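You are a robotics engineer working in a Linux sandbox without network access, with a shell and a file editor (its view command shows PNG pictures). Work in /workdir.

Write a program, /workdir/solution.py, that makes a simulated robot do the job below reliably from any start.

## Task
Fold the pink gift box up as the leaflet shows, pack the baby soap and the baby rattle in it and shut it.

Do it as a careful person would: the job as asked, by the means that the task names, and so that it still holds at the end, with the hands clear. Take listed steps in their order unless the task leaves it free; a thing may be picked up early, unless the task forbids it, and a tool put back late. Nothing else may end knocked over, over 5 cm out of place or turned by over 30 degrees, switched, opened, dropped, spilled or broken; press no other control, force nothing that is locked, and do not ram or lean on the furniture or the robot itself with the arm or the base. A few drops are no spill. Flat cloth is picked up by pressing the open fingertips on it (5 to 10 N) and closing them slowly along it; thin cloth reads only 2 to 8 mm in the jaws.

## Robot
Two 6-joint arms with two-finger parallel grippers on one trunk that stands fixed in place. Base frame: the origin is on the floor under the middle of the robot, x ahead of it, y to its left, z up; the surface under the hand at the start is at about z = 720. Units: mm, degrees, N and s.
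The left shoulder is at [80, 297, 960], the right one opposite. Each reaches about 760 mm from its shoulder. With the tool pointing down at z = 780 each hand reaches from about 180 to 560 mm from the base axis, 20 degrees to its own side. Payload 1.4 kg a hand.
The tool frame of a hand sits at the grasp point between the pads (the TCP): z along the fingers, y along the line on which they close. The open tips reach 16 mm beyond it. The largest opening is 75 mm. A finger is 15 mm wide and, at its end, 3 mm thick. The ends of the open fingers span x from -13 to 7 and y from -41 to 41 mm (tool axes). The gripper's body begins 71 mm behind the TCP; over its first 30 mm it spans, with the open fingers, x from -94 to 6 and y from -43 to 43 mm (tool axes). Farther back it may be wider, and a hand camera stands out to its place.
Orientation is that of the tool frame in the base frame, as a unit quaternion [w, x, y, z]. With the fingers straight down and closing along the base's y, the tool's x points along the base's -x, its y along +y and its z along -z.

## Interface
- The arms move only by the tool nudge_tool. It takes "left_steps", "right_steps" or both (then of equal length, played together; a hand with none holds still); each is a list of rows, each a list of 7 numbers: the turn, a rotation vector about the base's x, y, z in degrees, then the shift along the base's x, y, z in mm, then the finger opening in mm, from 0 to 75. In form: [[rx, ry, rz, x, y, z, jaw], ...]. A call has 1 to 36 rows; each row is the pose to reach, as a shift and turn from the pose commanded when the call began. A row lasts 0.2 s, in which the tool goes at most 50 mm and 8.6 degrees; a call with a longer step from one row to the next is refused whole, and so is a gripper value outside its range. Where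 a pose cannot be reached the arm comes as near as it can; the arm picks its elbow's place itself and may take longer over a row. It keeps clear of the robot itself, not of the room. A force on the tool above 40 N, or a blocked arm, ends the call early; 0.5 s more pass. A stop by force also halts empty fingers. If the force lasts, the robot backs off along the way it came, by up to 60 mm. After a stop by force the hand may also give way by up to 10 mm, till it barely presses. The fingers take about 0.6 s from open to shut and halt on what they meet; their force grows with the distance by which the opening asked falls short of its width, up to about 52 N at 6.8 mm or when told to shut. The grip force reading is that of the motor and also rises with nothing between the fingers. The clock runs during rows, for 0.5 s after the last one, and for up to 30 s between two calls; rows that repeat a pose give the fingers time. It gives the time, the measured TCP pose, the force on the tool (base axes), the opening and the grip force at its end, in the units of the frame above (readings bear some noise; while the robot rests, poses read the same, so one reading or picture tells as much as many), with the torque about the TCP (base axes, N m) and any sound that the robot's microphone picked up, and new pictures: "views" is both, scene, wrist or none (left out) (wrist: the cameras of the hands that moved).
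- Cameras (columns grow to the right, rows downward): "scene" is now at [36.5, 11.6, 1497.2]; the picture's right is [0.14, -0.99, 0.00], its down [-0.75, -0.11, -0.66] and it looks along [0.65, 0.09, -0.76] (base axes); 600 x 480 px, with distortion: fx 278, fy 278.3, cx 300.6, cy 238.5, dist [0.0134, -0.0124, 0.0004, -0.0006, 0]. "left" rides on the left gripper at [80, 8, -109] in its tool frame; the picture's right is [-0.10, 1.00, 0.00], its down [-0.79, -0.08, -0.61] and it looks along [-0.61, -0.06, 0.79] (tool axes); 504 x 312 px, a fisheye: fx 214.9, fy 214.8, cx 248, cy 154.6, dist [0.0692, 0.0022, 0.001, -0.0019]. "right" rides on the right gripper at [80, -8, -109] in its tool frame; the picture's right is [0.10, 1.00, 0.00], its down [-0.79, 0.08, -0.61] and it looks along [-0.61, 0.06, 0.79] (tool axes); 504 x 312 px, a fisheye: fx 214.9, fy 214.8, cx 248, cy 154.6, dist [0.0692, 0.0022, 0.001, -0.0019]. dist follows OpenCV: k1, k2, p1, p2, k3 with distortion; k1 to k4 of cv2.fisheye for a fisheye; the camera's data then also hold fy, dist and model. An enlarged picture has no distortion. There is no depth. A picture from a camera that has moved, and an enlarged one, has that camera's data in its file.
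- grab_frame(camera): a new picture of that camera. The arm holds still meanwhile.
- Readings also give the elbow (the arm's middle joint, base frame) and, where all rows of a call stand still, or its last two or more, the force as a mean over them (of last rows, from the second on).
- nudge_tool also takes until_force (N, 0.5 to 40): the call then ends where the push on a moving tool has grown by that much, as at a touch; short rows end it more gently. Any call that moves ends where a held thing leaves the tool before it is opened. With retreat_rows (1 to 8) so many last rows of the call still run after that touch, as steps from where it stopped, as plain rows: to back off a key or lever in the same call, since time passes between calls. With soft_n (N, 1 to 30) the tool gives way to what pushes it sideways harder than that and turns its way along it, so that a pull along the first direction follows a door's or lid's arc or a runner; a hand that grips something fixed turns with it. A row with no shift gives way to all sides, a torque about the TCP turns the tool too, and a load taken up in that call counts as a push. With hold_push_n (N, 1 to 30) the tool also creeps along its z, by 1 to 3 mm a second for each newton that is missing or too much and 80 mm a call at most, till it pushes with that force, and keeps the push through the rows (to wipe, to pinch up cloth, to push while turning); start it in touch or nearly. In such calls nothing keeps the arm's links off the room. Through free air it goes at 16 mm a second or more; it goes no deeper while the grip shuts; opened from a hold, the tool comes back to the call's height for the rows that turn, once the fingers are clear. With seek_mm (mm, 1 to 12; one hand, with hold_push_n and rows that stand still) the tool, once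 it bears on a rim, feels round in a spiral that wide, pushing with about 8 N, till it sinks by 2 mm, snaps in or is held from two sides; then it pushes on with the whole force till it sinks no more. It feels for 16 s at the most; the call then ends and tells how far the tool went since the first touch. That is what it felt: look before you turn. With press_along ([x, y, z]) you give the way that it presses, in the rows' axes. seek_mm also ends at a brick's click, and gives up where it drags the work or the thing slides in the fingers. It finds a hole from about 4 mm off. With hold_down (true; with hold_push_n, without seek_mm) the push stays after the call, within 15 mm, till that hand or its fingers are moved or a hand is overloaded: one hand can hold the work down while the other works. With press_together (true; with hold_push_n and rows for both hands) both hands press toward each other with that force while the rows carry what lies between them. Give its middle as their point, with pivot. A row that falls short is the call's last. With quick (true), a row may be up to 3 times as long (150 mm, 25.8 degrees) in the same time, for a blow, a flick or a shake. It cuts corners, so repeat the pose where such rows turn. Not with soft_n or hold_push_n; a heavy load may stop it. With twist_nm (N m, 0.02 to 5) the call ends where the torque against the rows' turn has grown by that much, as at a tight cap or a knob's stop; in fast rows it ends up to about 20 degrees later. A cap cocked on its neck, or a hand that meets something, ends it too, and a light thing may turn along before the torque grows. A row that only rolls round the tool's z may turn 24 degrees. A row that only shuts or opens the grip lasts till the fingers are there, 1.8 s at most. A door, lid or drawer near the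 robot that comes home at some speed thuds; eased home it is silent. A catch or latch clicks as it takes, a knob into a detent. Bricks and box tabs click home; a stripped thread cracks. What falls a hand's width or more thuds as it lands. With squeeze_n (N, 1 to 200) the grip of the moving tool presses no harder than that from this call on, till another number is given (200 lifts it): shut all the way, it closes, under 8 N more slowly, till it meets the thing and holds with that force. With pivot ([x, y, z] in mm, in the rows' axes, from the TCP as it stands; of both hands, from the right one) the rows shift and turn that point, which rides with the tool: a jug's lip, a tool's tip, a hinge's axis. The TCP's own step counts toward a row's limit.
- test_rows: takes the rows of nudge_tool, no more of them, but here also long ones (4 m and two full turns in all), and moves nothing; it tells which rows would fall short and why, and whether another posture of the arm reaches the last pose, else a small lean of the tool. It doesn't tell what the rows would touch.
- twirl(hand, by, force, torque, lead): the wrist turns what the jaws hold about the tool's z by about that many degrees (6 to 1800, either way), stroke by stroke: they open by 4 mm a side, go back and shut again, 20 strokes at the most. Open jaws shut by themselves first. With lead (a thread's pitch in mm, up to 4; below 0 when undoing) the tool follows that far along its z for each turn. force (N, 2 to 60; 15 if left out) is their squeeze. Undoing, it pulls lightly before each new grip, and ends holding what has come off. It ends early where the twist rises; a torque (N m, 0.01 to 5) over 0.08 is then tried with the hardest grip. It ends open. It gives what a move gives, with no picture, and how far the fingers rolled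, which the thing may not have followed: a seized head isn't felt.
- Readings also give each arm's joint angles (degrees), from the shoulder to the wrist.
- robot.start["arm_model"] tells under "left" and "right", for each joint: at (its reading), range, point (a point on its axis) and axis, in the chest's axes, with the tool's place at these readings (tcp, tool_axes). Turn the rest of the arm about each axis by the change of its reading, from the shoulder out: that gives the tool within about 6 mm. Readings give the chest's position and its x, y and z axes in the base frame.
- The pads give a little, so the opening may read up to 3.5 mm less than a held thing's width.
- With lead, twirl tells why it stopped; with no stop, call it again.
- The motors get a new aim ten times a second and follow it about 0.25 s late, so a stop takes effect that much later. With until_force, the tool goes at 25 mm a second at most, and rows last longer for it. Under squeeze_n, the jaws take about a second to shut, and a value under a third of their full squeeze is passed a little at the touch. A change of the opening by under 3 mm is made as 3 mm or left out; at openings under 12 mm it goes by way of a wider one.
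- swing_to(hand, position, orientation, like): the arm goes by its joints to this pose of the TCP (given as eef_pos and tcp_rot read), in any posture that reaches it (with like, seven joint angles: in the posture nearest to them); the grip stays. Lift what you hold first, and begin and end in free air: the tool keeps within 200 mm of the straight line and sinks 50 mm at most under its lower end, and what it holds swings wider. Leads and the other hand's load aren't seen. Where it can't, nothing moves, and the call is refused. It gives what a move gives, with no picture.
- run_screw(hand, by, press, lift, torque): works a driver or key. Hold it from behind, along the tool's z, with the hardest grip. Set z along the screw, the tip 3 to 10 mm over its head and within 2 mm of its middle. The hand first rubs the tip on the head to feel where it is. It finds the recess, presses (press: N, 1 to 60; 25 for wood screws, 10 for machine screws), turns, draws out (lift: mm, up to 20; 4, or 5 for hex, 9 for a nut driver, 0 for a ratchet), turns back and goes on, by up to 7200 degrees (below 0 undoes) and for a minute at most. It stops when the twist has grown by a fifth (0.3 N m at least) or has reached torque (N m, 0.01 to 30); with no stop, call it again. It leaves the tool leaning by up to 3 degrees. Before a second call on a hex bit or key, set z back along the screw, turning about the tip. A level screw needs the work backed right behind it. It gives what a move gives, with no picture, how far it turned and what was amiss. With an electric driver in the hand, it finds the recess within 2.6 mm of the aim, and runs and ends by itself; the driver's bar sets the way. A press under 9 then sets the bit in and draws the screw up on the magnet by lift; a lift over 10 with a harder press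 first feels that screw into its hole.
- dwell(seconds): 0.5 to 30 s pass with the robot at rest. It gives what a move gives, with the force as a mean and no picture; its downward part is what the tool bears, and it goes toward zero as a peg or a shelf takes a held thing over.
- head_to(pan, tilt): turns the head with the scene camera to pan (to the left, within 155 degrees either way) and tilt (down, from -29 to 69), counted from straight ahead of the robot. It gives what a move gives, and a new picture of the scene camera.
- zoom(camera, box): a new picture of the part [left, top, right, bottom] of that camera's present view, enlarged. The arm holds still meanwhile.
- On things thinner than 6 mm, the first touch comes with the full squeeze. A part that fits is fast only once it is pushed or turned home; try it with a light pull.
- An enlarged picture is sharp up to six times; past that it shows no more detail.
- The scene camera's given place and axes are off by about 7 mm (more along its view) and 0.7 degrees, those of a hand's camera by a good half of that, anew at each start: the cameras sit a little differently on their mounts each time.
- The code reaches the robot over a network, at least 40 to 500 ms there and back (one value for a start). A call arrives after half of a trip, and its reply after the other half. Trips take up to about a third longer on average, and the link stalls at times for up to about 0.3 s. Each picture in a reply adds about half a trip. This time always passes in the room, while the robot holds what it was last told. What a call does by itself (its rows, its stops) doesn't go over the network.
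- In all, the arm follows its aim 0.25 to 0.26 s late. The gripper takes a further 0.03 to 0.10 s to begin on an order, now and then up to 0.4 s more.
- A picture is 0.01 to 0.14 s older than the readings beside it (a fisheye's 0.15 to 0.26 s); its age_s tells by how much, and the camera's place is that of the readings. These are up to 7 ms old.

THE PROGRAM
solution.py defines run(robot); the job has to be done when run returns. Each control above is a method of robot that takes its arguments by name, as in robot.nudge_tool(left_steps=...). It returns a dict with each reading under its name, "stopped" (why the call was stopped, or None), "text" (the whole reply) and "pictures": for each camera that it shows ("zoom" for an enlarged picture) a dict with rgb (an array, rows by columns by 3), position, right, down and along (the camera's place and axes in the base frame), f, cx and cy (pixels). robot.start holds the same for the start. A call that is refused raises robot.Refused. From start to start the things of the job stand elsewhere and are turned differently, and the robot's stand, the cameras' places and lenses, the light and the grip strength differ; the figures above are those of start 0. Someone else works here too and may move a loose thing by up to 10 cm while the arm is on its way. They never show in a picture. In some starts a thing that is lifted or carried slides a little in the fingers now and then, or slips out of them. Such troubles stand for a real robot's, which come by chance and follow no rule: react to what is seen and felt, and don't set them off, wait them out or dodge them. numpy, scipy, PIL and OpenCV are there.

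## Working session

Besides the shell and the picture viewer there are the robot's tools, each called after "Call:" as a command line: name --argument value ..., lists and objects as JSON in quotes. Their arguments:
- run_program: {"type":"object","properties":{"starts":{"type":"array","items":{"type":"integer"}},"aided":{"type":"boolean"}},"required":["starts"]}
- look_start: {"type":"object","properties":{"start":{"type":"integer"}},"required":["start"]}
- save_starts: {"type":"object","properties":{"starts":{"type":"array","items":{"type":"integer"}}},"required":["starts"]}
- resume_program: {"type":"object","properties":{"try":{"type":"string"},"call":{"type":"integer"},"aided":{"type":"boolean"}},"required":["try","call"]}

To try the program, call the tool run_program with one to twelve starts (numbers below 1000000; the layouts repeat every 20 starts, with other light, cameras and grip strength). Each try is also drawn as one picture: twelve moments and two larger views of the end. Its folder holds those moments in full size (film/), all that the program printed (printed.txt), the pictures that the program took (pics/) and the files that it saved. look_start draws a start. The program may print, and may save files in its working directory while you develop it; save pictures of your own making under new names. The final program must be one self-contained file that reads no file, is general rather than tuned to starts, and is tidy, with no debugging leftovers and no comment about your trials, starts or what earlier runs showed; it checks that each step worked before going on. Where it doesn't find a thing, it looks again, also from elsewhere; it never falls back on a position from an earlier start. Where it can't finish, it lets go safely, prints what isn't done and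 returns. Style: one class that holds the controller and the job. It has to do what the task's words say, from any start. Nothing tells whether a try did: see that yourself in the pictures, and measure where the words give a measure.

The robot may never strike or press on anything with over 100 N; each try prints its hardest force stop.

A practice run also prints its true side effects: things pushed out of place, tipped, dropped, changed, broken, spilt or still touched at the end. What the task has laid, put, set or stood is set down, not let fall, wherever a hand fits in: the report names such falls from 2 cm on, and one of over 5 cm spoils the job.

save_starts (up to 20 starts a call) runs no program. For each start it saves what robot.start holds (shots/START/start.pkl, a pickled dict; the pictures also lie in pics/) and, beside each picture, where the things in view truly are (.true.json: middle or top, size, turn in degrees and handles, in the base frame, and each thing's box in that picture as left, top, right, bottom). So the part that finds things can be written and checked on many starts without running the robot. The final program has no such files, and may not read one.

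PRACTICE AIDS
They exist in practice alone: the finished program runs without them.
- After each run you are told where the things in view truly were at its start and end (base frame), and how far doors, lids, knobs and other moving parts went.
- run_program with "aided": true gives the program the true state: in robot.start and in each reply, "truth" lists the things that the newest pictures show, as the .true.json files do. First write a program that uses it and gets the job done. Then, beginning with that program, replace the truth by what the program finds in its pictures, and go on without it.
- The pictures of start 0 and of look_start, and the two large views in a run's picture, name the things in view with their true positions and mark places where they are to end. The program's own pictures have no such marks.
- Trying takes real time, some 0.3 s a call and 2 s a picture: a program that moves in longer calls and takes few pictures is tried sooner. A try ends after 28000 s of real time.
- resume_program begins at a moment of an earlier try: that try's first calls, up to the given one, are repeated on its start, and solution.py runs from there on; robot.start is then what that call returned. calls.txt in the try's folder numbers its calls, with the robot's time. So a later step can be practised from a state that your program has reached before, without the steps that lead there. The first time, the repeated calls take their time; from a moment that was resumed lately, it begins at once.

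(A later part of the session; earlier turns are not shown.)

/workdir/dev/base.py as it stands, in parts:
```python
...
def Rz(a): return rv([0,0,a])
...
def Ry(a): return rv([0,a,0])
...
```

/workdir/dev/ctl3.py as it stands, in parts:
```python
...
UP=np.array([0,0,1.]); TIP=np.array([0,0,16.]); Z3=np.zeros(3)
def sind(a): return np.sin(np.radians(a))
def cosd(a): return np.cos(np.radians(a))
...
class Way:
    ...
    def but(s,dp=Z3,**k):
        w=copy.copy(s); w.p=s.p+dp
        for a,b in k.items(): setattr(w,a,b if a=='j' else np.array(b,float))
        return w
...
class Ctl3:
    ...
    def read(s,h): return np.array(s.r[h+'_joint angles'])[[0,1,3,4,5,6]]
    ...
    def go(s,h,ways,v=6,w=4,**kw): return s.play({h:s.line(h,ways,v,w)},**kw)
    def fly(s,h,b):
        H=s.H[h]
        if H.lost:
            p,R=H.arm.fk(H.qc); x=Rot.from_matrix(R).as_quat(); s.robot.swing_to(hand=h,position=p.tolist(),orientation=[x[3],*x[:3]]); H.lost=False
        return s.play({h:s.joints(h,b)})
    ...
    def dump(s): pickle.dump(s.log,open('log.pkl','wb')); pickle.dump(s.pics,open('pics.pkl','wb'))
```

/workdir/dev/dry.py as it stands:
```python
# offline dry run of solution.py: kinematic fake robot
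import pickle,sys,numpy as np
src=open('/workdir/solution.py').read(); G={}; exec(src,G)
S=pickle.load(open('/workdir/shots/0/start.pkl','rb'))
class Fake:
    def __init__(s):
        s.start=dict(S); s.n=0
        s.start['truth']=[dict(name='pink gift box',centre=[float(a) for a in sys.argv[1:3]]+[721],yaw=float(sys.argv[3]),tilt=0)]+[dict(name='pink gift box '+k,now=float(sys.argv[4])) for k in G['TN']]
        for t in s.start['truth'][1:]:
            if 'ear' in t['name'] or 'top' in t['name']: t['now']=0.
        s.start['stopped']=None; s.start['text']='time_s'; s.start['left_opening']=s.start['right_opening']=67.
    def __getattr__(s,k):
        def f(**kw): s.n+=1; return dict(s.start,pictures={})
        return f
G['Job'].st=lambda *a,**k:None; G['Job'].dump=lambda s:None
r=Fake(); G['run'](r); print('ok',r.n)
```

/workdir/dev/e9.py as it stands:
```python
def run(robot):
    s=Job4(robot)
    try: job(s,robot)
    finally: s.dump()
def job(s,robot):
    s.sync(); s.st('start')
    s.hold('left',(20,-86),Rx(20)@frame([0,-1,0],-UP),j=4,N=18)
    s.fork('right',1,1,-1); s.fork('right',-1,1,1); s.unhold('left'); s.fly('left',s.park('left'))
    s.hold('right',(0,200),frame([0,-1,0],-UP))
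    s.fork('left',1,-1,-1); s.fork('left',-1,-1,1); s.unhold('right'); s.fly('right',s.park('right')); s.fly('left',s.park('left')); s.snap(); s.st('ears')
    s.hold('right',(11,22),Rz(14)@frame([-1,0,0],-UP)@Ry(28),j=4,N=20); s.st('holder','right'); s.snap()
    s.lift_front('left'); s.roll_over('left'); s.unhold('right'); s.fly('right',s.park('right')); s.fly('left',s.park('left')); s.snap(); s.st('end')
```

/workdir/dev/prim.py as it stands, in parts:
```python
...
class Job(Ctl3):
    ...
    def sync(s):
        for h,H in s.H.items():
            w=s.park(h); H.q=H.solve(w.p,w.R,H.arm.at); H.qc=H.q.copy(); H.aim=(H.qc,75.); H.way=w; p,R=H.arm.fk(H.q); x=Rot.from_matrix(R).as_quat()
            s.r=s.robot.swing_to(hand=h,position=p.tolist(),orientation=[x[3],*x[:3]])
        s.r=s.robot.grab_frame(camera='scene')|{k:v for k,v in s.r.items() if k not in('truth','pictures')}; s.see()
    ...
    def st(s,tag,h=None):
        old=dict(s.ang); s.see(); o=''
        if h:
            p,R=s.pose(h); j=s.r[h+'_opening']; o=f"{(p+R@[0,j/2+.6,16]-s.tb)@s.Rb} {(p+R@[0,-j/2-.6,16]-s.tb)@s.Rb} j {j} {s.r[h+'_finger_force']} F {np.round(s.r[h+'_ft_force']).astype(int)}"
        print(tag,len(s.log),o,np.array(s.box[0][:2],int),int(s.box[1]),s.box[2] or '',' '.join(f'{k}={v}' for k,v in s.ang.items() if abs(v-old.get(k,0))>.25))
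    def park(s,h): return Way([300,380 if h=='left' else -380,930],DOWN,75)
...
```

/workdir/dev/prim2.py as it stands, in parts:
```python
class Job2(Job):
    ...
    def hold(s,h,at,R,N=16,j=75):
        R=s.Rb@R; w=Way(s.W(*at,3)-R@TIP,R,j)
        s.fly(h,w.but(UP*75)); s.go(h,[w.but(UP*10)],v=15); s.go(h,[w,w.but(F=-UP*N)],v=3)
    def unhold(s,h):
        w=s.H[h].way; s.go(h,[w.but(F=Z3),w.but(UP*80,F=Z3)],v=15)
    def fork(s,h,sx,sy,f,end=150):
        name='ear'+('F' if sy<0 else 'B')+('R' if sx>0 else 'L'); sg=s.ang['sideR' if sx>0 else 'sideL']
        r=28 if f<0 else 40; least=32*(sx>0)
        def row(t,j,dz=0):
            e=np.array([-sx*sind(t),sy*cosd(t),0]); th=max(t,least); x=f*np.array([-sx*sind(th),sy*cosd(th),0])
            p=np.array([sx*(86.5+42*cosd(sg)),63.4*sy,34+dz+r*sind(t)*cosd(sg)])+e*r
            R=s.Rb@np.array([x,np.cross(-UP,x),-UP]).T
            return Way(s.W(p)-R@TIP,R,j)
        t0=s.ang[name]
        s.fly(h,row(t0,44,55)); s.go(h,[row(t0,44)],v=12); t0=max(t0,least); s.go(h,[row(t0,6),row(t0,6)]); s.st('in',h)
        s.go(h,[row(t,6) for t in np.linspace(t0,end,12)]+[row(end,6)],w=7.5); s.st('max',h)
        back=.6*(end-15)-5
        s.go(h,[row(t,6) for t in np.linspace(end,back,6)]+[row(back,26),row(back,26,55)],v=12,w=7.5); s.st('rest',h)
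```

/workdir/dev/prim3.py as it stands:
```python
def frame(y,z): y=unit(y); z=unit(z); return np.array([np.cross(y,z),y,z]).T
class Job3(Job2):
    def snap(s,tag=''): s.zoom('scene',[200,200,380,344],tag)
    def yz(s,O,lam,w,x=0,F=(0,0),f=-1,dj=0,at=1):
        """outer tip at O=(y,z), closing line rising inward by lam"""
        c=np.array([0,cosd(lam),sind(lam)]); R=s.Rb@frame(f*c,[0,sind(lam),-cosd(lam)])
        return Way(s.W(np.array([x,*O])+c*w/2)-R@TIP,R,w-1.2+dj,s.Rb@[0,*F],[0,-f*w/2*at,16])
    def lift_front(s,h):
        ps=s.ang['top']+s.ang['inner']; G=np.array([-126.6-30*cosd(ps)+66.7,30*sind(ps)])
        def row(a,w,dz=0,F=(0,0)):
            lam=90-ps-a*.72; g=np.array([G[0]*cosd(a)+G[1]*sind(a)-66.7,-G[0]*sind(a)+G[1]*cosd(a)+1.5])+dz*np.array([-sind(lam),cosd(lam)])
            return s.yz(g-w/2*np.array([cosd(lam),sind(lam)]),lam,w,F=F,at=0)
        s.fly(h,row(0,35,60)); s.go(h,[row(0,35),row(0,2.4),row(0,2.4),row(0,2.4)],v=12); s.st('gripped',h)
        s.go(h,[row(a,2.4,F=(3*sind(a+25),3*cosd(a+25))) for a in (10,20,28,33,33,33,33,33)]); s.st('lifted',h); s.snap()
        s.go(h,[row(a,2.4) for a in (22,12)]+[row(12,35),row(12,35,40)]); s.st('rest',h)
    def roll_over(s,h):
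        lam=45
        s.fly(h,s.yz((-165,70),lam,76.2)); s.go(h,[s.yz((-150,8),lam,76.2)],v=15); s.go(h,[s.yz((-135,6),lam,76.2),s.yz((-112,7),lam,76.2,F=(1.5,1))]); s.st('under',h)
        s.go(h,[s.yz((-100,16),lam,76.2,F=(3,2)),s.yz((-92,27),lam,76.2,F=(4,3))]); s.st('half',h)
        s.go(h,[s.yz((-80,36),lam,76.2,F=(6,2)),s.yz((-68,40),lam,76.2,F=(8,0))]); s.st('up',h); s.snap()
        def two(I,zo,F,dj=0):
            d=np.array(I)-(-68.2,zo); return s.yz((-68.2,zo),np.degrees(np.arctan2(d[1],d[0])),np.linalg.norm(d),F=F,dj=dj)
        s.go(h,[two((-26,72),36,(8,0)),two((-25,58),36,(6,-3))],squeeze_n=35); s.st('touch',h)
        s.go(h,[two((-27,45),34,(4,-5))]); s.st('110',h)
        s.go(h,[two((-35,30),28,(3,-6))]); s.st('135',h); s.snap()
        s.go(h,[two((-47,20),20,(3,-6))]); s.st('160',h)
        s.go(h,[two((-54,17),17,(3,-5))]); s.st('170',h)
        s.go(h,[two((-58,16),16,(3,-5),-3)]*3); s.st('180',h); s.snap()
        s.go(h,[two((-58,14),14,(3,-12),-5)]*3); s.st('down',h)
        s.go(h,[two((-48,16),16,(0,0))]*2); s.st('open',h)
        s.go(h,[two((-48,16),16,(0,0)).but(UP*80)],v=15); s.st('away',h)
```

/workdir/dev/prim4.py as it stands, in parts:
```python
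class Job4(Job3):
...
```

Call:
resume_program --try "023_start0" --call 104 --aided true

```text
start 0: the program ran to its end; ended at 507 s after 65 calls; force stops 0; side effects: none; picture: runs/024_start0/film.png
truly, at the start (base frame, mm): pink gift box middle [429.0, 115.0, 721.0], turned 178.0 degrees; baby soap middle [547.0, 313.0, 729.0], turned 113.0 degrees; pink gift box inside top [429.0, 113.0, 723.0], turned 178.0 degrees; baby rattle middle [533.0, -309.0, 729.0], turned 130.0 degrees; pink gift box inner wall middle [434.0, 268.0, 721.0], turned to -0.0 degrees (shut 90.0, open 0.0); pink gift box wall top middle [433.0, 238.0, 721.0], turned to -0.0 degrees (shut 90.0, open 0.0); pink gift box front wall middle [432.0, 208.0, 721.0], turned to -0.0 degrees (shut 90.0, open 0.0); pink gift box right front ear middle [319.0, 211.0, 721.0], turned to -0.0 degrees (shut 90.0, open 0.0); pink gift box left front ear middle [545.0, 204.0, 721.0], turned to -0.0 degrees (shut 90.0, open 0.0); pink gift box right side middle [316.0, 119.0, 721.0], turned to -0.0 degrees (shut 90.0, open 0.0); pink gift box left side middle [542.0, 112.0, 721.0], turned to -0.0 degrees (shut 90.0, open 0.0); pink gift box back wall middle [426.0, 22.0, 721.0], turned to -0.0 degrees (shut 90.0, open 0.0); pink gift box right back ear middle [313.0, 26.0, 721.0], turned to 0.0 degrees (shut 90.0, open 0.0); pink gift box left back ear middle [539.0, 19.0, 721.0], turned to 0.0 degrees (shut 90.0, open 0.0); pink gift box lid middle [423.0, -66.0, 721.0], turned to -0.0 degrees (shut 90.0, open 0.0); pink gift box right lid wing middle [321.0, -66.0, 721.0], turned to 0.0 degrees (shut 90.0, open 0.0)
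truly, at the end (base frame, mm): pink gift box middle [374.0, 48.0, 722.0], turned 179.0 degrees; baby soap middle [547.0, 313.0, 729.0], turned 113.0 degrees; pink gift box inside top [374.0, 47.0, 723.0], turned 179.0 degrees; baby rattle middle [533.0, -309.0, 729.0], turned 130.0 degrees; pink gift box lid flap middle [371.0, -216.0, 722.0], turned to 0.1 degrees (shut 90.0, open 0.0); pink gift box wall top middle [375.0, 149.0, 767.0], turned to 5.2 degrees (shut 90.0, open 0.0); pink gift box inner wall middle [375.0, 132.0, 789.0], turned to 75.3 degrees (shut 90.0, open 0.0); pink gift box right front ear middle [313.0, 116.0, 752.0], turned to 81.5 degrees (shut 90.0, open 0.0); pink gift box right lid wing middle [270.0, -135.0, 722.0], turned to 0.0 degrees (shut 90.0, open 0.0); pink gift box front wall middle [375.0, 131.0, 743.0], turned to 52.9 degrees (shut 90.0, open 0.0); pink gift box lid middle [372.0, -133.0, 722.0], turned to -0.0 degrees (shut 90.0, open 0.0); pink gift box left front ear middle [436.0, 115.0, 752.0], turned to 81.2 degrees (shut 90.0, open 0.0); pink gift box left lid wing middle [473.0, -137.0, 722.0], turned to 0.0 degrees (shut 90.0, open 0.0); pink gift box right side middle [284.0, 49.0, 748.0], turned to 82.1 degrees (shut 90.0, open 0.0); screwdriver middle [680.0, -419.0, 731.0], turned 84.0 degrees; pink gift box right back ear middle [311.0, -22.0, 752.0], turned to 75.4 degrees (shut 90.0, open 0.0)
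truly, parts that move: pink gift box inner wall turns from 90 (shut) to 0 (open) degrees: -0 at the start, -0 to 92.9 on the way, 75.3 at the end; pink gift box wall top turns from 90 (shut) to 0 (open) degrees: -0 at the start, -0 to 8 on the way, 5.2 at the end; pink gift box front wall turns from 90 (shut) to 0 (open) degrees: -0 at the start, -0 to 94.1 on the way, 52.9 at the end; pink gift box right front ear turns from 90 (shut) to 0 (open) degrees: -0 at the start, -28.7 to 143.7 on the way, 81.5 at the end; pink gift box left front ear turns from 90 (shut) to 0 (open) degrees: -0 at the start, -27.9 to 143.1 on the way, 81.2 at the end; pink gift box right side turns from 90 (shut) to 0 (open) degrees: -0 at the start, -0 to 147.1 on the way, 82.1 at the end; pink gift box left side turns from 90 (shut) to 0 (open) degrees: -0 at the start, -0 to 146.7 on the way, 81.6 at the end; pink gift box back wall turns from 90 (shut) to 0 (open) degrees: -0 at the start, -0.6 to -0 on the way, 0 at the end
2.6 -106.    31.5] j 14.0 0.1 F [ 6 -3 -1] [373  47] 179  earFL=-6.9
max 27 [-64.2 -34.2  33.5] [-70.3 -30.6  33.5] j 5.9 0.6 F [ 2 -1 -1] [373  47] 179  earFL=143.1 sideL=86.9
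rest 28 [-54.2 -88.1  90.4] [-47.6 -62.   90. ] j 25.7 0.0 F [ 0  0 -2] [373  47] 179  earFL=75.0 sideL=85.1
ears 31  [373  47] 179  
holder 34 [ 8.7 20.   5.3] [14.8 21.5  5.3] j 5.1 0.0 F [-3 -3 25] [373  48] 179  
gripped 36 [   5.8 -131.7   25.7] [   5.8 -128.2   26.4] j 2.3 27.8 F [0 1 2] [373  48] 179  
lifted 37 [   5.6 -108.8   60.8] [   5.6 -105.4   60. ] j 2.3 27.8 F [-5  6 -1] [373  48] 179  inner=63.1 earFR=76.7 front=36.2 earFL=76.3 sideR=83.1 sideL=82.7
rest 38 [   0.8 -143.6   83.6] [   0.6 -109.    85. ] j 33.5 0.2 F [ 0  0 -3] [373  48] 179  inner=68.3 earFR=75.3 front=15.3 earFL=74.9
under 41 [   3.7 -111.9    6.1] [  3.6 -58.1  59.9] j 74.9 0.5 F [ 4  2 -3] [374  48] 179  front=15.8
half 42 [  3.7 -91.1  26.6] [  3.8 -37.5  80.7] j 74.9 0.9 F [ 3  4 -6] [374  48] 179  earFR=77.8 front=45.8 earFL=77.4 sideR=80.4 sideL=80.0
up 43 [  3.9 -66.1  37.6] [  4.4 -12.8  92. ] j 74.9 0.9 F [-3  7 -4] [374  48] 179  earFR=93.6 front=91.1 earFL=93.4 sideR=78.0 sideL=77.5
touch 44 [  3.2 -63.7  40.9] [  3.1 -21.1  64.8] j 47.6 2.0 F [-1  8  2] [374  48] 179  inner=79.7 earFR=110.5 top=6.0 front=94.0 earFL=108.5 sideR=77.7 sideL=77.1
110 45 [  3.3 -63.2  48.6] [  3.3 -22.1  62.2] j 42.1 4.9 F [-4  9 14] [374  48] 179  inner=81.4 top=6.4 earFL=109.0 sideL=77.9
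135 46 [  2.8 -62.6  56.3] [  3.  -27.8  61.1] j 33.9 12.7 F [-3  9 20] [374  48] 179  earFR=111.5 top=7.9 earFL=109.8 sideR=78.6 sideL=78.5
160 47 [  2.5 -62.3  57.2] [  2.7 -27.8  60.7] j 33.5 28.9 F [-4 10 24] [374  48] 179  inner=83.7 top=7.0 sideR=79.1 sideL=79.0
170 48 [  3.1 -63.   57. ] [  3.1 -28.9  60.3] j 33.1 26.7 F [ 1  4 28] [374  48] 179  inner=86.7 earFR=110.7 top=4.7 earFL=109.3 sideR=79.4
180 49 [  2.2 -63.1  57.3] [  2.2 -31.7  60.3] j 30.4 25.0 F [ 0  4 29] [374  48] 179  inner=89.0 top=3.8 front=93.5 sideR=80.0 sideL=79.8
down 50 [  6.6 -65.6  52.3] [  6.5 -36.   54.8] j 28.5 29.6 F [ 0  4 34] [374  48] 179  inner=91.8 earFR=110.1 top=2.7 front=93.2 earFL=108.8 sideR=80.7 sideL=80.5
open 51 [  2.2 -63.1  56.8] [  2.2 -33.8  58.7] j 28.1 27.2 F [-3  6 21] [374  48] 179  inner=92.9 top=3.4 front=92.9 sideR=81.6 sideL=81.3
away 52 [ -0.3 -69.6  96.8] [ -0.2 -50.1  96.5] j 18.3 0.2 F [ 0  0 -2] [374  48] 179  inner=75.3 earFR=81.5 top=5.2 front=53.0 earFL=81.2 sideR=82.1 sideL=81.6
end 55  [374  48] 179
```

```bash
cd /workdir; python3 dev/mont.py l 3 520 -6:; D=$(ls -d runs/* | tail -1); grep zoom $D/calls.txt; head -16 $D/printed.txt
```

```text
/workdir/runs/024_start0 9
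81 281.7 s zoom
104 341.9 s zoom
139 445.3 s zoom
143 455.6 s zoom
147 466.0 s zoom
154 480.2 s zoom
158 485.3 s zoom
162 489.4 s zoom
169 506.7 s zoom
start 0  [373  48] 180  
in 6 [71.9 90.2 32.4] [77.9 93.9 32.4] j 5.9 1.0 F [-4 -3  2] [373  48] 180  sideR=88.6 earBR=24.7 sideL=86.1 earBL=-12.3
max 7 [72.7 35.8 34.4] [66.9 39.2 34.5] j 5.5 0.6 F [2 3 3] [373  48] 180  sideR=88.2 earBR=143.3
rest 8 [54.8 57.9 90.5] [61.4 84.  90.5] j 25.7 0.1 F [-1  0 -2] [373  48] 180  sideR=86.7 earBR=75.4
in 11 [-87.2 105.7  29.7] [-95.  105.7  29.7] j 6.6 0.3 F [ 7  3 -2] [373  48] 180  earBL=-2.3
max 12 [-69.3  24.5  31.5] [-63.3  28.3  31.6] j 5.9 0.6 F [ 6  6 -1] [373  47] 179  sideL=87.0 earBL=144.4
rest 13 [-45.9  59.4  88.6] [-52.6  85.4  88.6] j 25.7 0.1 F [ 0 -1 -1] [373  47] 179  front=0.4 back=-0.6 sideL=85.2 earBL=75.8
in 21 [ 75.  -93.2  33.1] [ 70.  -90.1  33. ] j 4.7 0.1 F [-2  2  1] [373  47] 179  earFR=28.9 lid=0.3 sideR=90.4 back=0.0
max 22 [ 66.8 -37.7  34.3] [ 72.2 -34.5  34.1] j 5.1 2.1 F [ 4 -3 -1] [373  47] 179  earFR=143.7 lid=-0.0 sideR=88.3
rest 23 [ 62.7 -84.7  91. ] [ 56.2 -58.6  90.9] j 25.7 0.0 F [-1 -1 -3] [373  47] 179  earFR=75.4 sideR=87.4
in 26 [ -97.8 -106.    31.6] [ -82.6 -106.    31.5] j 14.0 0.1 F [ 6 -3 -1] [373  47] 179  earFL=-6.9
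max 27 [-64.2 -34.2  33.5] [-70.3 -30.6  33.5] j 5.9 0.6 F [ 2 -1 -1] [373  47] 179  earFL=143.1 sideL=86.9
rest 28 [-54.2 -88.1  90.4] [-47.6 -62.   90. ] j 25.7 0.0 F [ 0  0 -2] [373  47] 179  earFL=75.0 sideL=85.1
ears 31  [373  47] 179  
holder 34 [ 8.7 20.   5.3] [14.8 21.5  5.3] j 5.1 0.0 F [-3 -3 25] [373  48] 179  
gripped 36 [   5.8 -131.7   25.7] [   5.8 -128.2   26.4] j 2.3 27.8 F [0 1 2] [373  48] 179  
```

View /workdir/pics/m.png

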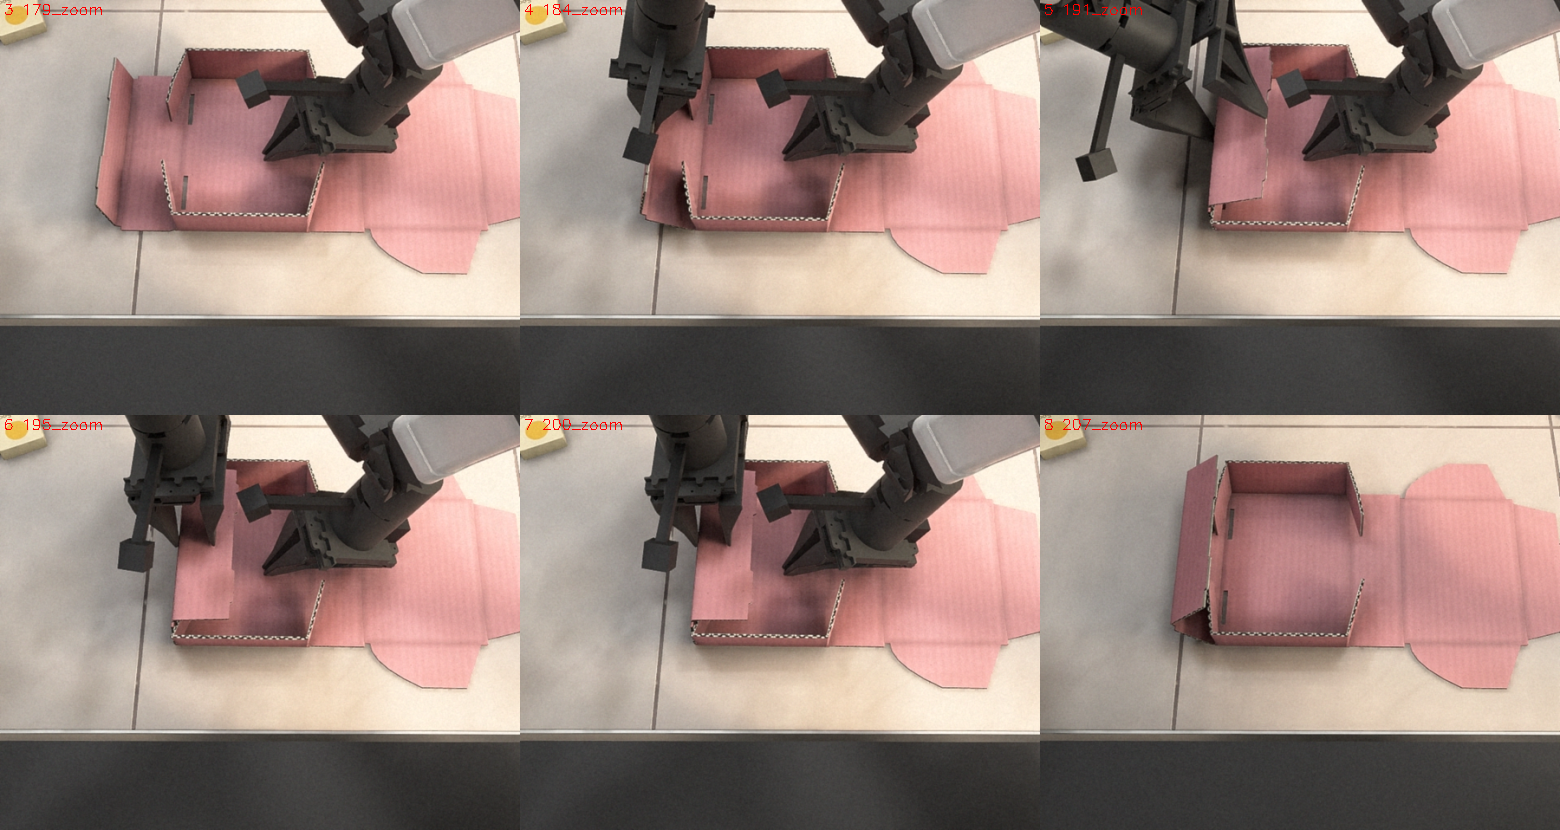

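```bash
cd /workdir
python3 - <<'E'
s=open('dev/prim2.py').read()
s=s.replace("def fork(s,h,sx,sy,f,end=150):","def fork(s,h,sx,sy,f,end=163):").replace("r=28 if f<0 else 40;","r=36 if f<0 else 45;")
s=s.replace("np.linspace(t0,end,12)]+[row(end,6)]","np.linspace(t0,end,10)]+[row(end,6)]*8").replace("back=.6*(end-15)-5","back=.6*(end-15)-2")
open('dev/prim2.py','w').write(s)
s=open('dev/prim3.py').read()
s=s.replace("s.yz((-68,40),lam,76.2,F=(8,0))","s.yz((-69,40),lam,76.2,F=(7,0))")
s=s.replace("two((-26,72),36,(8,0)),two((-25,58),36,(6,-3))","two((-26,72),36,(6.5,0)),two((-25,58),36,(4,-3))").replace("two((-27,45),34,(4,-5))","two((-27,45),34,(3,-5))")
open('dev/prim3.py','w').write(s)
E
./b.sh dev/base.py dev/st0.py dev/ctl3.py dev/aid.py dev/prim.py dev/prim2.py dev/prim3.py dev/prim4.py dev/e9.py;  python3 dev/dry.py 373 48 180 86 2>&1 | tail -1
```

```text
ok 65
```

Call:
resume_program --try "023_start0" --call 104 --aided true

```text
start 0: the program ran to its end; ended at 520 s after 68 calls; force stops 0; side effects: none; picture: runs/025_start0/film.png
truly, at the start (base frame, mm): pink gift box middle [429.0, 115.0, 721.0], turned 178.0 degrees; baby soap middle [547.0, 313.0, 729.0], turned 113.0 degrees; pink gift box inside top [429.0, 113.0, 723.0], turned 178.0 degrees; baby rattle middle [533.0, -309.0, 729.0], turned 130.0 degrees; pink gift box inner wall middle [434.0, 268.0, 721.0], turned to -0.0 degrees (shut 90.0, open 0.0); pink gift box wall top middle [433.0, 238.0, 721.0], turned to -0.0 degrees (shut 90.0, open 0.0); pink gift box front wall middle [432.0, 208.0, 721.0], turned to -0.0 degrees (shut 90.0, open 0.0); pink gift box right front ear middle [319.0, 211.0, 721.0], turned to -0.0 degrees (shut 90.0, open 0.0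); pink gift box left front ear middle [545.0, 204.0, 721.0], turned to -0.0 degrees (shut 90.0, open 0.0); pink gift box right side middle [316.0, 119.0, 721.0], turned to -0.0 degrees (shut 90.0, open 0.0); pink gift box left side middle [542.0, 112.0, 721.0], turned to -0.0 degrees (shut 90.0, open 0.0); pink gift box back wall middle [426.0, 22.0, 721.0], turned to -0.0 degrees (shut 90.0, open 0.0); pink gift box right back ear middle [313.0, 26.0, 721.0], turned to 0.0 degrees (shut 90.0, open 0.0); pink gift box left back ear middle [539.0, 19.0, 721.0], turned to 0.0 degrees (shut 90.0, open 0.0); pink gift box lid middle [423.0, -66.0, 721.0], turned to -0.0 degrees (shut 90.0, open 0.0); pink gift box right lid wing middle [321.0, -66.0, 721.0], turned to 0.0 degrees (shut 90.0, open 0.0)
truly, at the end (base frame, mm): pink gift box middle [373.0, 47.0, 722.0], turned 178.0 degrees; baby soap middle [547.0, 313.0, 729.0], turned 113.0 degrees; pink gift box inside top [373.0, 46.0, 723.0], turned 178.0 degrees; baby rattle middle [533.0, -309.0, 729.0], turned 130.0 degrees; pink gift box lid flap middle [364.0, -217.0, 722.0], turned to 0.1 degrees (shut 90.0, open 0.0); pink gift box wall top middle [376.0, 147.0, 767.0], turned to 29.2 degrees (shut 90.0, open 0.0); pink gift box inner wall middle [375.0, 124.0, 780.0], turned to 75.5 degrees (shut 90.0, open 0.0); pink gift box right lid wing middle [265.0, -134.0, 722.0], turned to 0.1 degrees (shut 90.0, open 0.0); pink gift box right front ear middle [316.0, 114.0, 749.0], turned to 86.4 degrees (shut 90.0, open 0.0); pink gift box front wall middle [375.0, 130.0, 743.0], turned to 51.9 degrees (shut 90.0, open 0.0); pink gift box lid middle [367.0, -134.0, 722.0], turned to -0.1 degrees (shut 90.0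, open 0.0); pink gift box left front ear middle [433.0, 110.0, 750.0], turned to 87.7 degrees (shut 90.0, open 0.0); pink gift box left lid wing middle [469.0, -140.0, 722.0], turned to 0.0 degrees (shut 90.0, open 0.0); pink gift box right side middle [285.0, 50.0, 748.0], turned to 87.4 degrees (shut 90.0, open 0.0); screwdriver middle [680.0, -419.0, 731.0], turned 84.0 degrees; pink gift box back wall middle [370.0, -46.0, 722.0], turned to 0.0 degrees (shut 90.0, open 0.0)
truly, parts that move: pink gift box inner wall turns from 90 (shut) to 0 (open) degrees: -0 at the start, -0 to 126.2 on the way, 75.5 at the end; pink gift box wall top turns from 90 (shut) to 0 (open) degrees: -0 at the start, -0 to 59 on the way, 29.2 at the end; pink gift box front wall turns from 90 (shut) to 0 (open) degrees: -0 at the start, -0 to 90.8 on the way, 51.9 at the end; pink gift box right front ear turns from 90 (shut) to 0 (open) degrees: -0 at the start, -13.3 to 156.6 on the way, 86.4 at the end; pink gift box left front ear turns from 90 (shut) to 0 (open) degrees: -0 at the start, -12.3 to 158.8 on the way, 87.7 at the end; pink gift box right side turns from 90 (shut) to 0 (open) degrees: -0 at the start, -0 to 88.4 on the way, 87.4 at the end; pink gift box left side turns from 90 (shut) to 0 (open) degrees: -0 at the start, -0 to 87.7 on the way, 86.9 at the end; pink gift box back wall turns from 90 (shut) to 0 (open) degrees: -0 at the start, -0.4 to 0.1 on the way, 0 at the end
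2.   93.2] [ 51.6 -54.3  92.9] j 26.5 0.2 F [-1 -1 -2] [371  46] 178  earFR=86.4 sideR=84.9
in 26 [ -97.7 -111.2   31.9] [ -82.1 -111.3   31.8] j 14.4 0.4 F [ 5 -2 -1] [371  46] 178  earFL=-6.1
max 27 [-72.1 -19.9  33.4] [-78.8 -17.7  33.4] j 5.9 0.8 F [-6  2  2] [371  46] 178  earFL=158.8 sideL=83.3
rest 28 [-45.4 -81.7  89.9] [-43.9 -54.8  89.7] j 25.7 0.1 F [-1 -1 -2] [371  46] 178  earFL=87.7 sideL=84.5
ears 31  [371  46] 178  
holder 34 [11.  20.3  5.7] [15.5 21.4  5.7] j 3.5 0.1 F [-4 -3 25] [372  47] 178  
gripped 36 [   3.7 -132.3   26.5] [   3.7 -128.8   27.2] j 2.3 27.7 F [1 0 3] [372  47] 178  top=4.6
lifted 37 [   3.6 -109.2   61.2] [   3.6 -105.8   60.5] j 2.3 27.5 F [-4  6  0] [372  47] 178  inner=63.5 top=5.1 front=35.3
rest 38 [   1.  -144.3   81.9] [   1.  -109.6   83.6] j 33.5 0.2 F [-1  0 -3] [372  47] 178  inner=68.2 front=14.9
under 41 [   2.6 -111.6    6.7] [  2.8 -57.8  60.5] j 74.9 0.0 F [ 3  2 -2] [372  47] 178  front=16.4
half 42 [  3.  -91.2  25.9] [  3.2 -37.7  80. ] j 74.9 0.1 F [ 3  4 -5] [372  47] 178  front=45.4
up 43 [  2.2 -66.6  37.2] [  3.3 -13.5  91.6] j 74.9 0.0 F [ 2  7 -3] [372  47] 178  earFR=91.5 front=90.6 earFL=91.5
touch 44 [  2.2 -66.4  36.8] [  2.2 -23.8  58.9] j 46.8 1.9 F [-1  4  0] [372  47] 178  inner=91.1 earFR=95.6 top=6.6 earFL=95.3
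110 45 [  1.6 -66.4  31.3] [  1.9 -26.1  42.7] j 40.6 1.4 F [-3  4  4] [372  47] 178  inner=111.9 earFR=93.7 top=8.5 earFL=93.7
NOTE ['stopped in row 3 (left hand): the held thing left the tool; the commanded pose is now the measured one']
135 47 [  2.4 -66.4  27.5] [  2.4 -34.8  29.5] j 30.4 3.4 F [-3  5  6] [372  47] 178  inner=125.2 earFR=89.8 top=16.4 front=90.3 earFL=89.8 sideR=85.7 sideL=85.7
160 48 [  2.2 -66.4  27.5] [  2.1 -42.6  28. ] j 22.6 16.3 F [-4  6 12] [372  47] 178  inner=126.2 top=26.7 sideR=86.3 sideL=86.3
170 49 [  2.9 -66.6  23.6] [  2.8 -50.6  23.8] j 14.8 16.9 F [ 2  2 13] [372  47] 178  inner=124.3 top=43.4 sideR=87.0 sideL=87.0
180 50 [  2.3 -66.2  21.9] [  2.3 -56.   22. ] j 9.0 20.8 F [ 1  2 13] [372  47] 178  inner=122.5 top=56.2 sideR=87.5 sideL=87.5
down 51 [  3.1 -66.7  21.5] [  3.1 -56.9  21.6] j 8.6 30.2 F [ 2  2 22] [372  47] 178  inner=120.5 top=59.0
open 52 [  0.4 -68.3   5.9] [  0.4 -49.9   5.6] j 17.2 3.8 F [-4  3 -2] [372  47] 178  inner=122.9 top=46.7
away 53 [  1.4 -70.5  96. ] [  1.3 -50.2  95.5] j 19.1 0.0 F [ 0  0 -2] [373  47] 178  inner=75.5 earFR=86.4 top=29.2 front=51.9 earFL=87.7 sideR=87.4 sideL=86.9
end 56  [373  47] 178
```

```bash
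cd /workdir; python3 dev/mont.py l 3 520 -6:; D=$(ls -d runs/* | tail -1); grep zoom $D/calls.txt; head -16 $D/printed.txt
```

```text
/workdir/runs/025_start0 9
81 281.7 s zoom
104 341.9 s zoom
139 453.7 s zoom
143 464.1 s zoom
147 474.2 s zoom
154 488.2 s zoom
159 496.3 s zoom
163 500.3 s zoom
172 520.1 s zoom
start 0  [373  48] 180  
in 6 [70.5 92.2 33.2] [76.1 95.8 33.3] j 5.5 1.0 F [-5 -2  1] [373  48] 180  sideR=88.4 earBR=26.2 back=-0.4 sideL=86.1 earBL=-12.3
max 7 [81.1 29.4 33.2] [74.7 31.4 33.2] j 5.5 1.7 F [ 4  5 -1] [373  48] 180  sideR=83.9 earBR=157.9 back=-0.0
rest 8 [50.8 52.3 91.5] [52.4 79.6 91.3] j 26.1 0.0 F [ 0  0 -2] [373  48] 180  sideR=83.5 earBR=87.5
in 11 [-86.7 110.7  29.5] [-94.1 110.7  29.5] j 6.2 0.1 F [ 7  4 -1] [373  48] 180  earBL=-1.8
max 12 [-79.   12.6  31.4] [-72.4  15.   31.5] j 5.9 0.8 F [-7 -5  1] [371  46] 178  back=-0.4 sideL=82.3 earBL=160.4
rest 13 [-44.2  50.8  89.4] [-45.7  78.4  89.3] j 26.5 0.1 F [ 0  0 -2] [371  46] 178  back=-0.0 sideL=86.5 earBL=88.4
in 21 [  81.4 -100.8   32.5] [ 72.7 -95.5  32.2] j 9.0 12.8 F [-2 -1  5] [371  46] 178  inner=73.8 earFR=19.8 sideR=87.7
max 22 [ 74.3 -29.5  34.6] [ 80.7 -27.5  34.4] j 5.5 2.0 F [ 3 -3 -1] [371  46] 178  earFR=156.6 sideR=83.6
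rest 23 [ 53.3 -82.   93.2] [ 51.6 -54.3  92.9] j 26.5 0.2 F [-1 -1 -2] [371  46] 178  earFR=86.4 sideR=84.9
in 26 [ -97.7 -111.2   31.9] [ -82.1 -111.3   31.8] j 14.4 0.4 F [ 5 -2 -1] [371  46] 178  earFL=-6.1
max 27 [-72.1 -19.9  33.4] [-78.8 -17.7  33.4] j 5.9 0.8 F [-6  2  2] [371  46] 178  earFL=158.8 sideL=83.3
rest 28 [-45.4 -81.7  89.9] [-43.9 -54.8  89.7] j 25.7 0.1 F [-1 -1 -2] [371  46] 178  earFL=87.7 sideL=84.5
ears 31  [371  46] 178  
holder 34 [11.  20.3  5.7] [15.5 21.4  5.7] j 3.5 0.1 F [-4 -3 25] [372  47] 178  
gripped 36 [   3.7 -132.3   26.5] [   3.7 -128.8   27.2] j 2.3 27.7 F [1 0 3] [372  47] 178  top=4.6
```

View /workdir/pics/m.png

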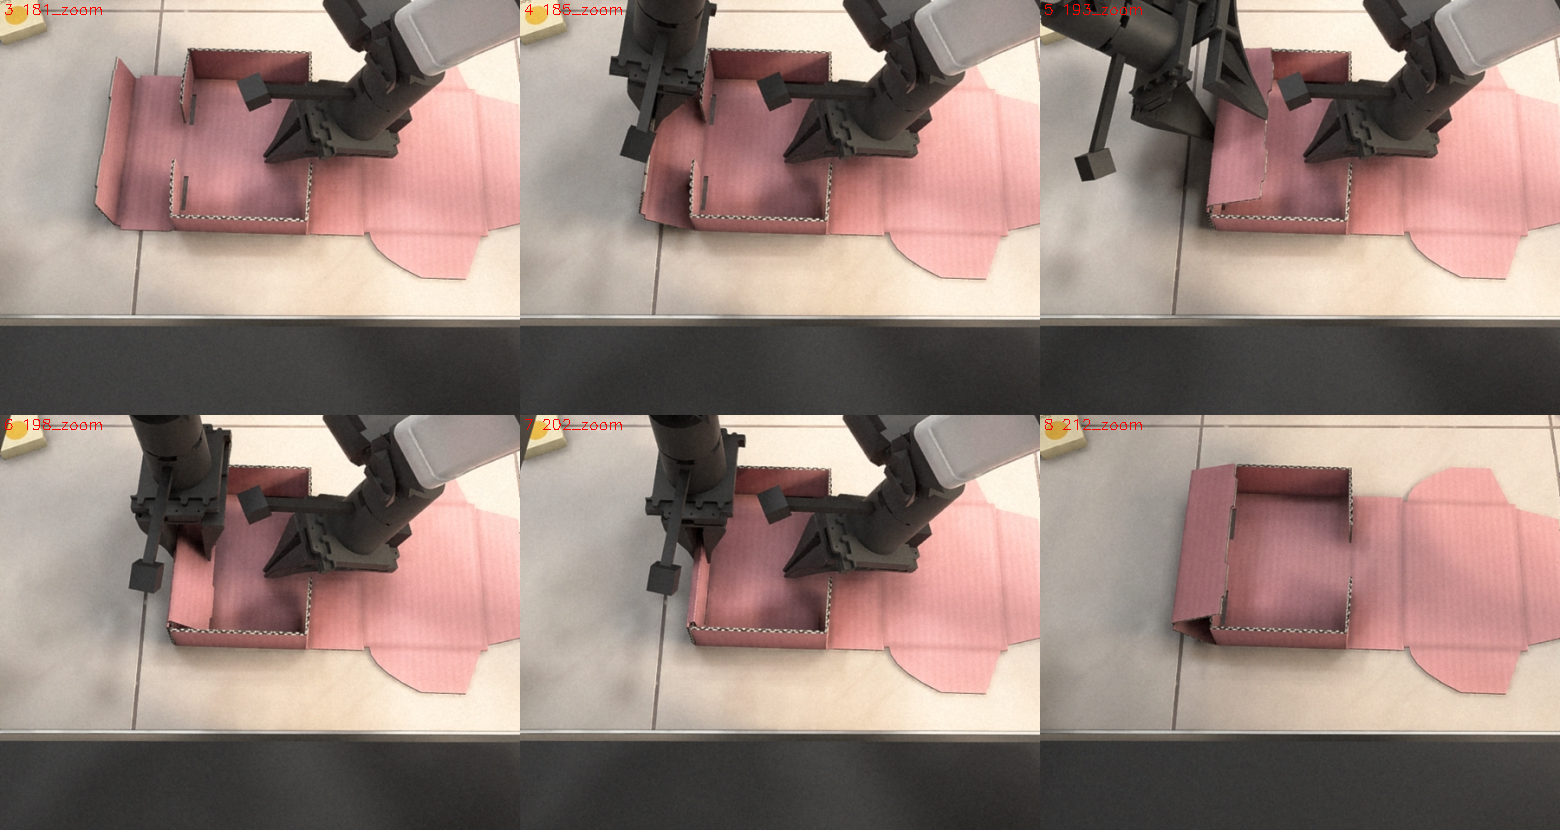

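```bash
cd /workdir
python3 - <<'E'
s=open('dev/prim3.py').read()
s=s.replace("def yz(s,O,lam,w,x=0,F=(0,0),f=-1,dj=0,at=1):","def yz(s,O,lam,w,x=0,F=(0,0),f=-1,dj=0,at=1,p=0):").replace("frame(f*c,[0,sind(lam),-cosd(lam)])","frame(f*c,[0,sind(lam),-cosd(lam)])@Ry(p)")
i=s.index("    def roll_over")
s=s[:i]+'''    def roll_over(s,h,x=45,p=24):
        one=lambda O,F=(0,0):s.yz(O,45,76.2,x=x,F=F)
        s.fly(h,one((-165,70))); s.go(h,[one((-150,8))],v=15); s.go(h,[one((-135,6)),one((-112,7),(1.5,1)),one((-100,16),(3,2)),one((-92,27),(4,3)),one((-80,36),(6,2)),one((-69,40),(7,0))]); s.st('up',h)
        def two(I,zo,F,k,dj=0):
            d=np.array(I)-(-68.2,zo); return s.yz((-68.2,zo),np.degrees(np.arctan2(d[1],d[0])),np.linalg.norm(d),F=F,dj=dj,x=x,p=p*k)
        s.go(h,[two((-26,72),36,(6.5,0),.1),two((-25,58),36,(4,-3),.3),two((-27,45),34,(3,-5),.6),two((-35,30),28,(3,-6),.9)],squeeze_n=25); s.st('135',h)
        s.go(h,[two((-47,22),22,(3,-6),1),two((-54,20),20,(3,-5),1),two((-58,20),20,(3,-5),1,-3)]); s.st('180',h); s.snap()
        for z,F in((14,10),(11,18),(10,26),(9,33)):
            w=two((-58,z),z,(3,-F),1,-4).but(at=[-90,0,-71]); s.go(h,[w,w],squeeze_n=12); s.st(('down',F),h)
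        s.snap()
        s.go(h,[two((-50,16),16,(0,0),1)]*2); s.st('open',h)
        s.go(h,[two((-50,16),16,(0,0),1).but(UP*80)],v=15); s.st('away',h)
'''
open('dev/prim3.py','w').write(s)
E
cat > dev/e11.py <<'E'
def run(robot):
    s=Job4(robot)
    try: job(s,robot)
    finally: s.dump()
def job(s,robot):
    s.sync(); s.st('start')
    s.hold('right',(11,22),Rz(14)@frame([-1,0,0],-UP)@Ry(28),j=4,N=20); s.st('holder','right')
    s.lift_front('left'); s.roll_over('left'); s.unhold('right'); s.fly('right',s.park('right')); s.fly('left',s.park('left')); s.snap(); s.st('end')
E
./b.sh dev/base.py dev/st0.py dev/ctl3.py dev/aid.py dev/prim.py dev/prim2.py dev/prim3.py dev/prim4.py dev/e11.py;  python3 dev/dry.py 371 46 178 74 2>&1 | tail -1
```

```text
ok 28
```

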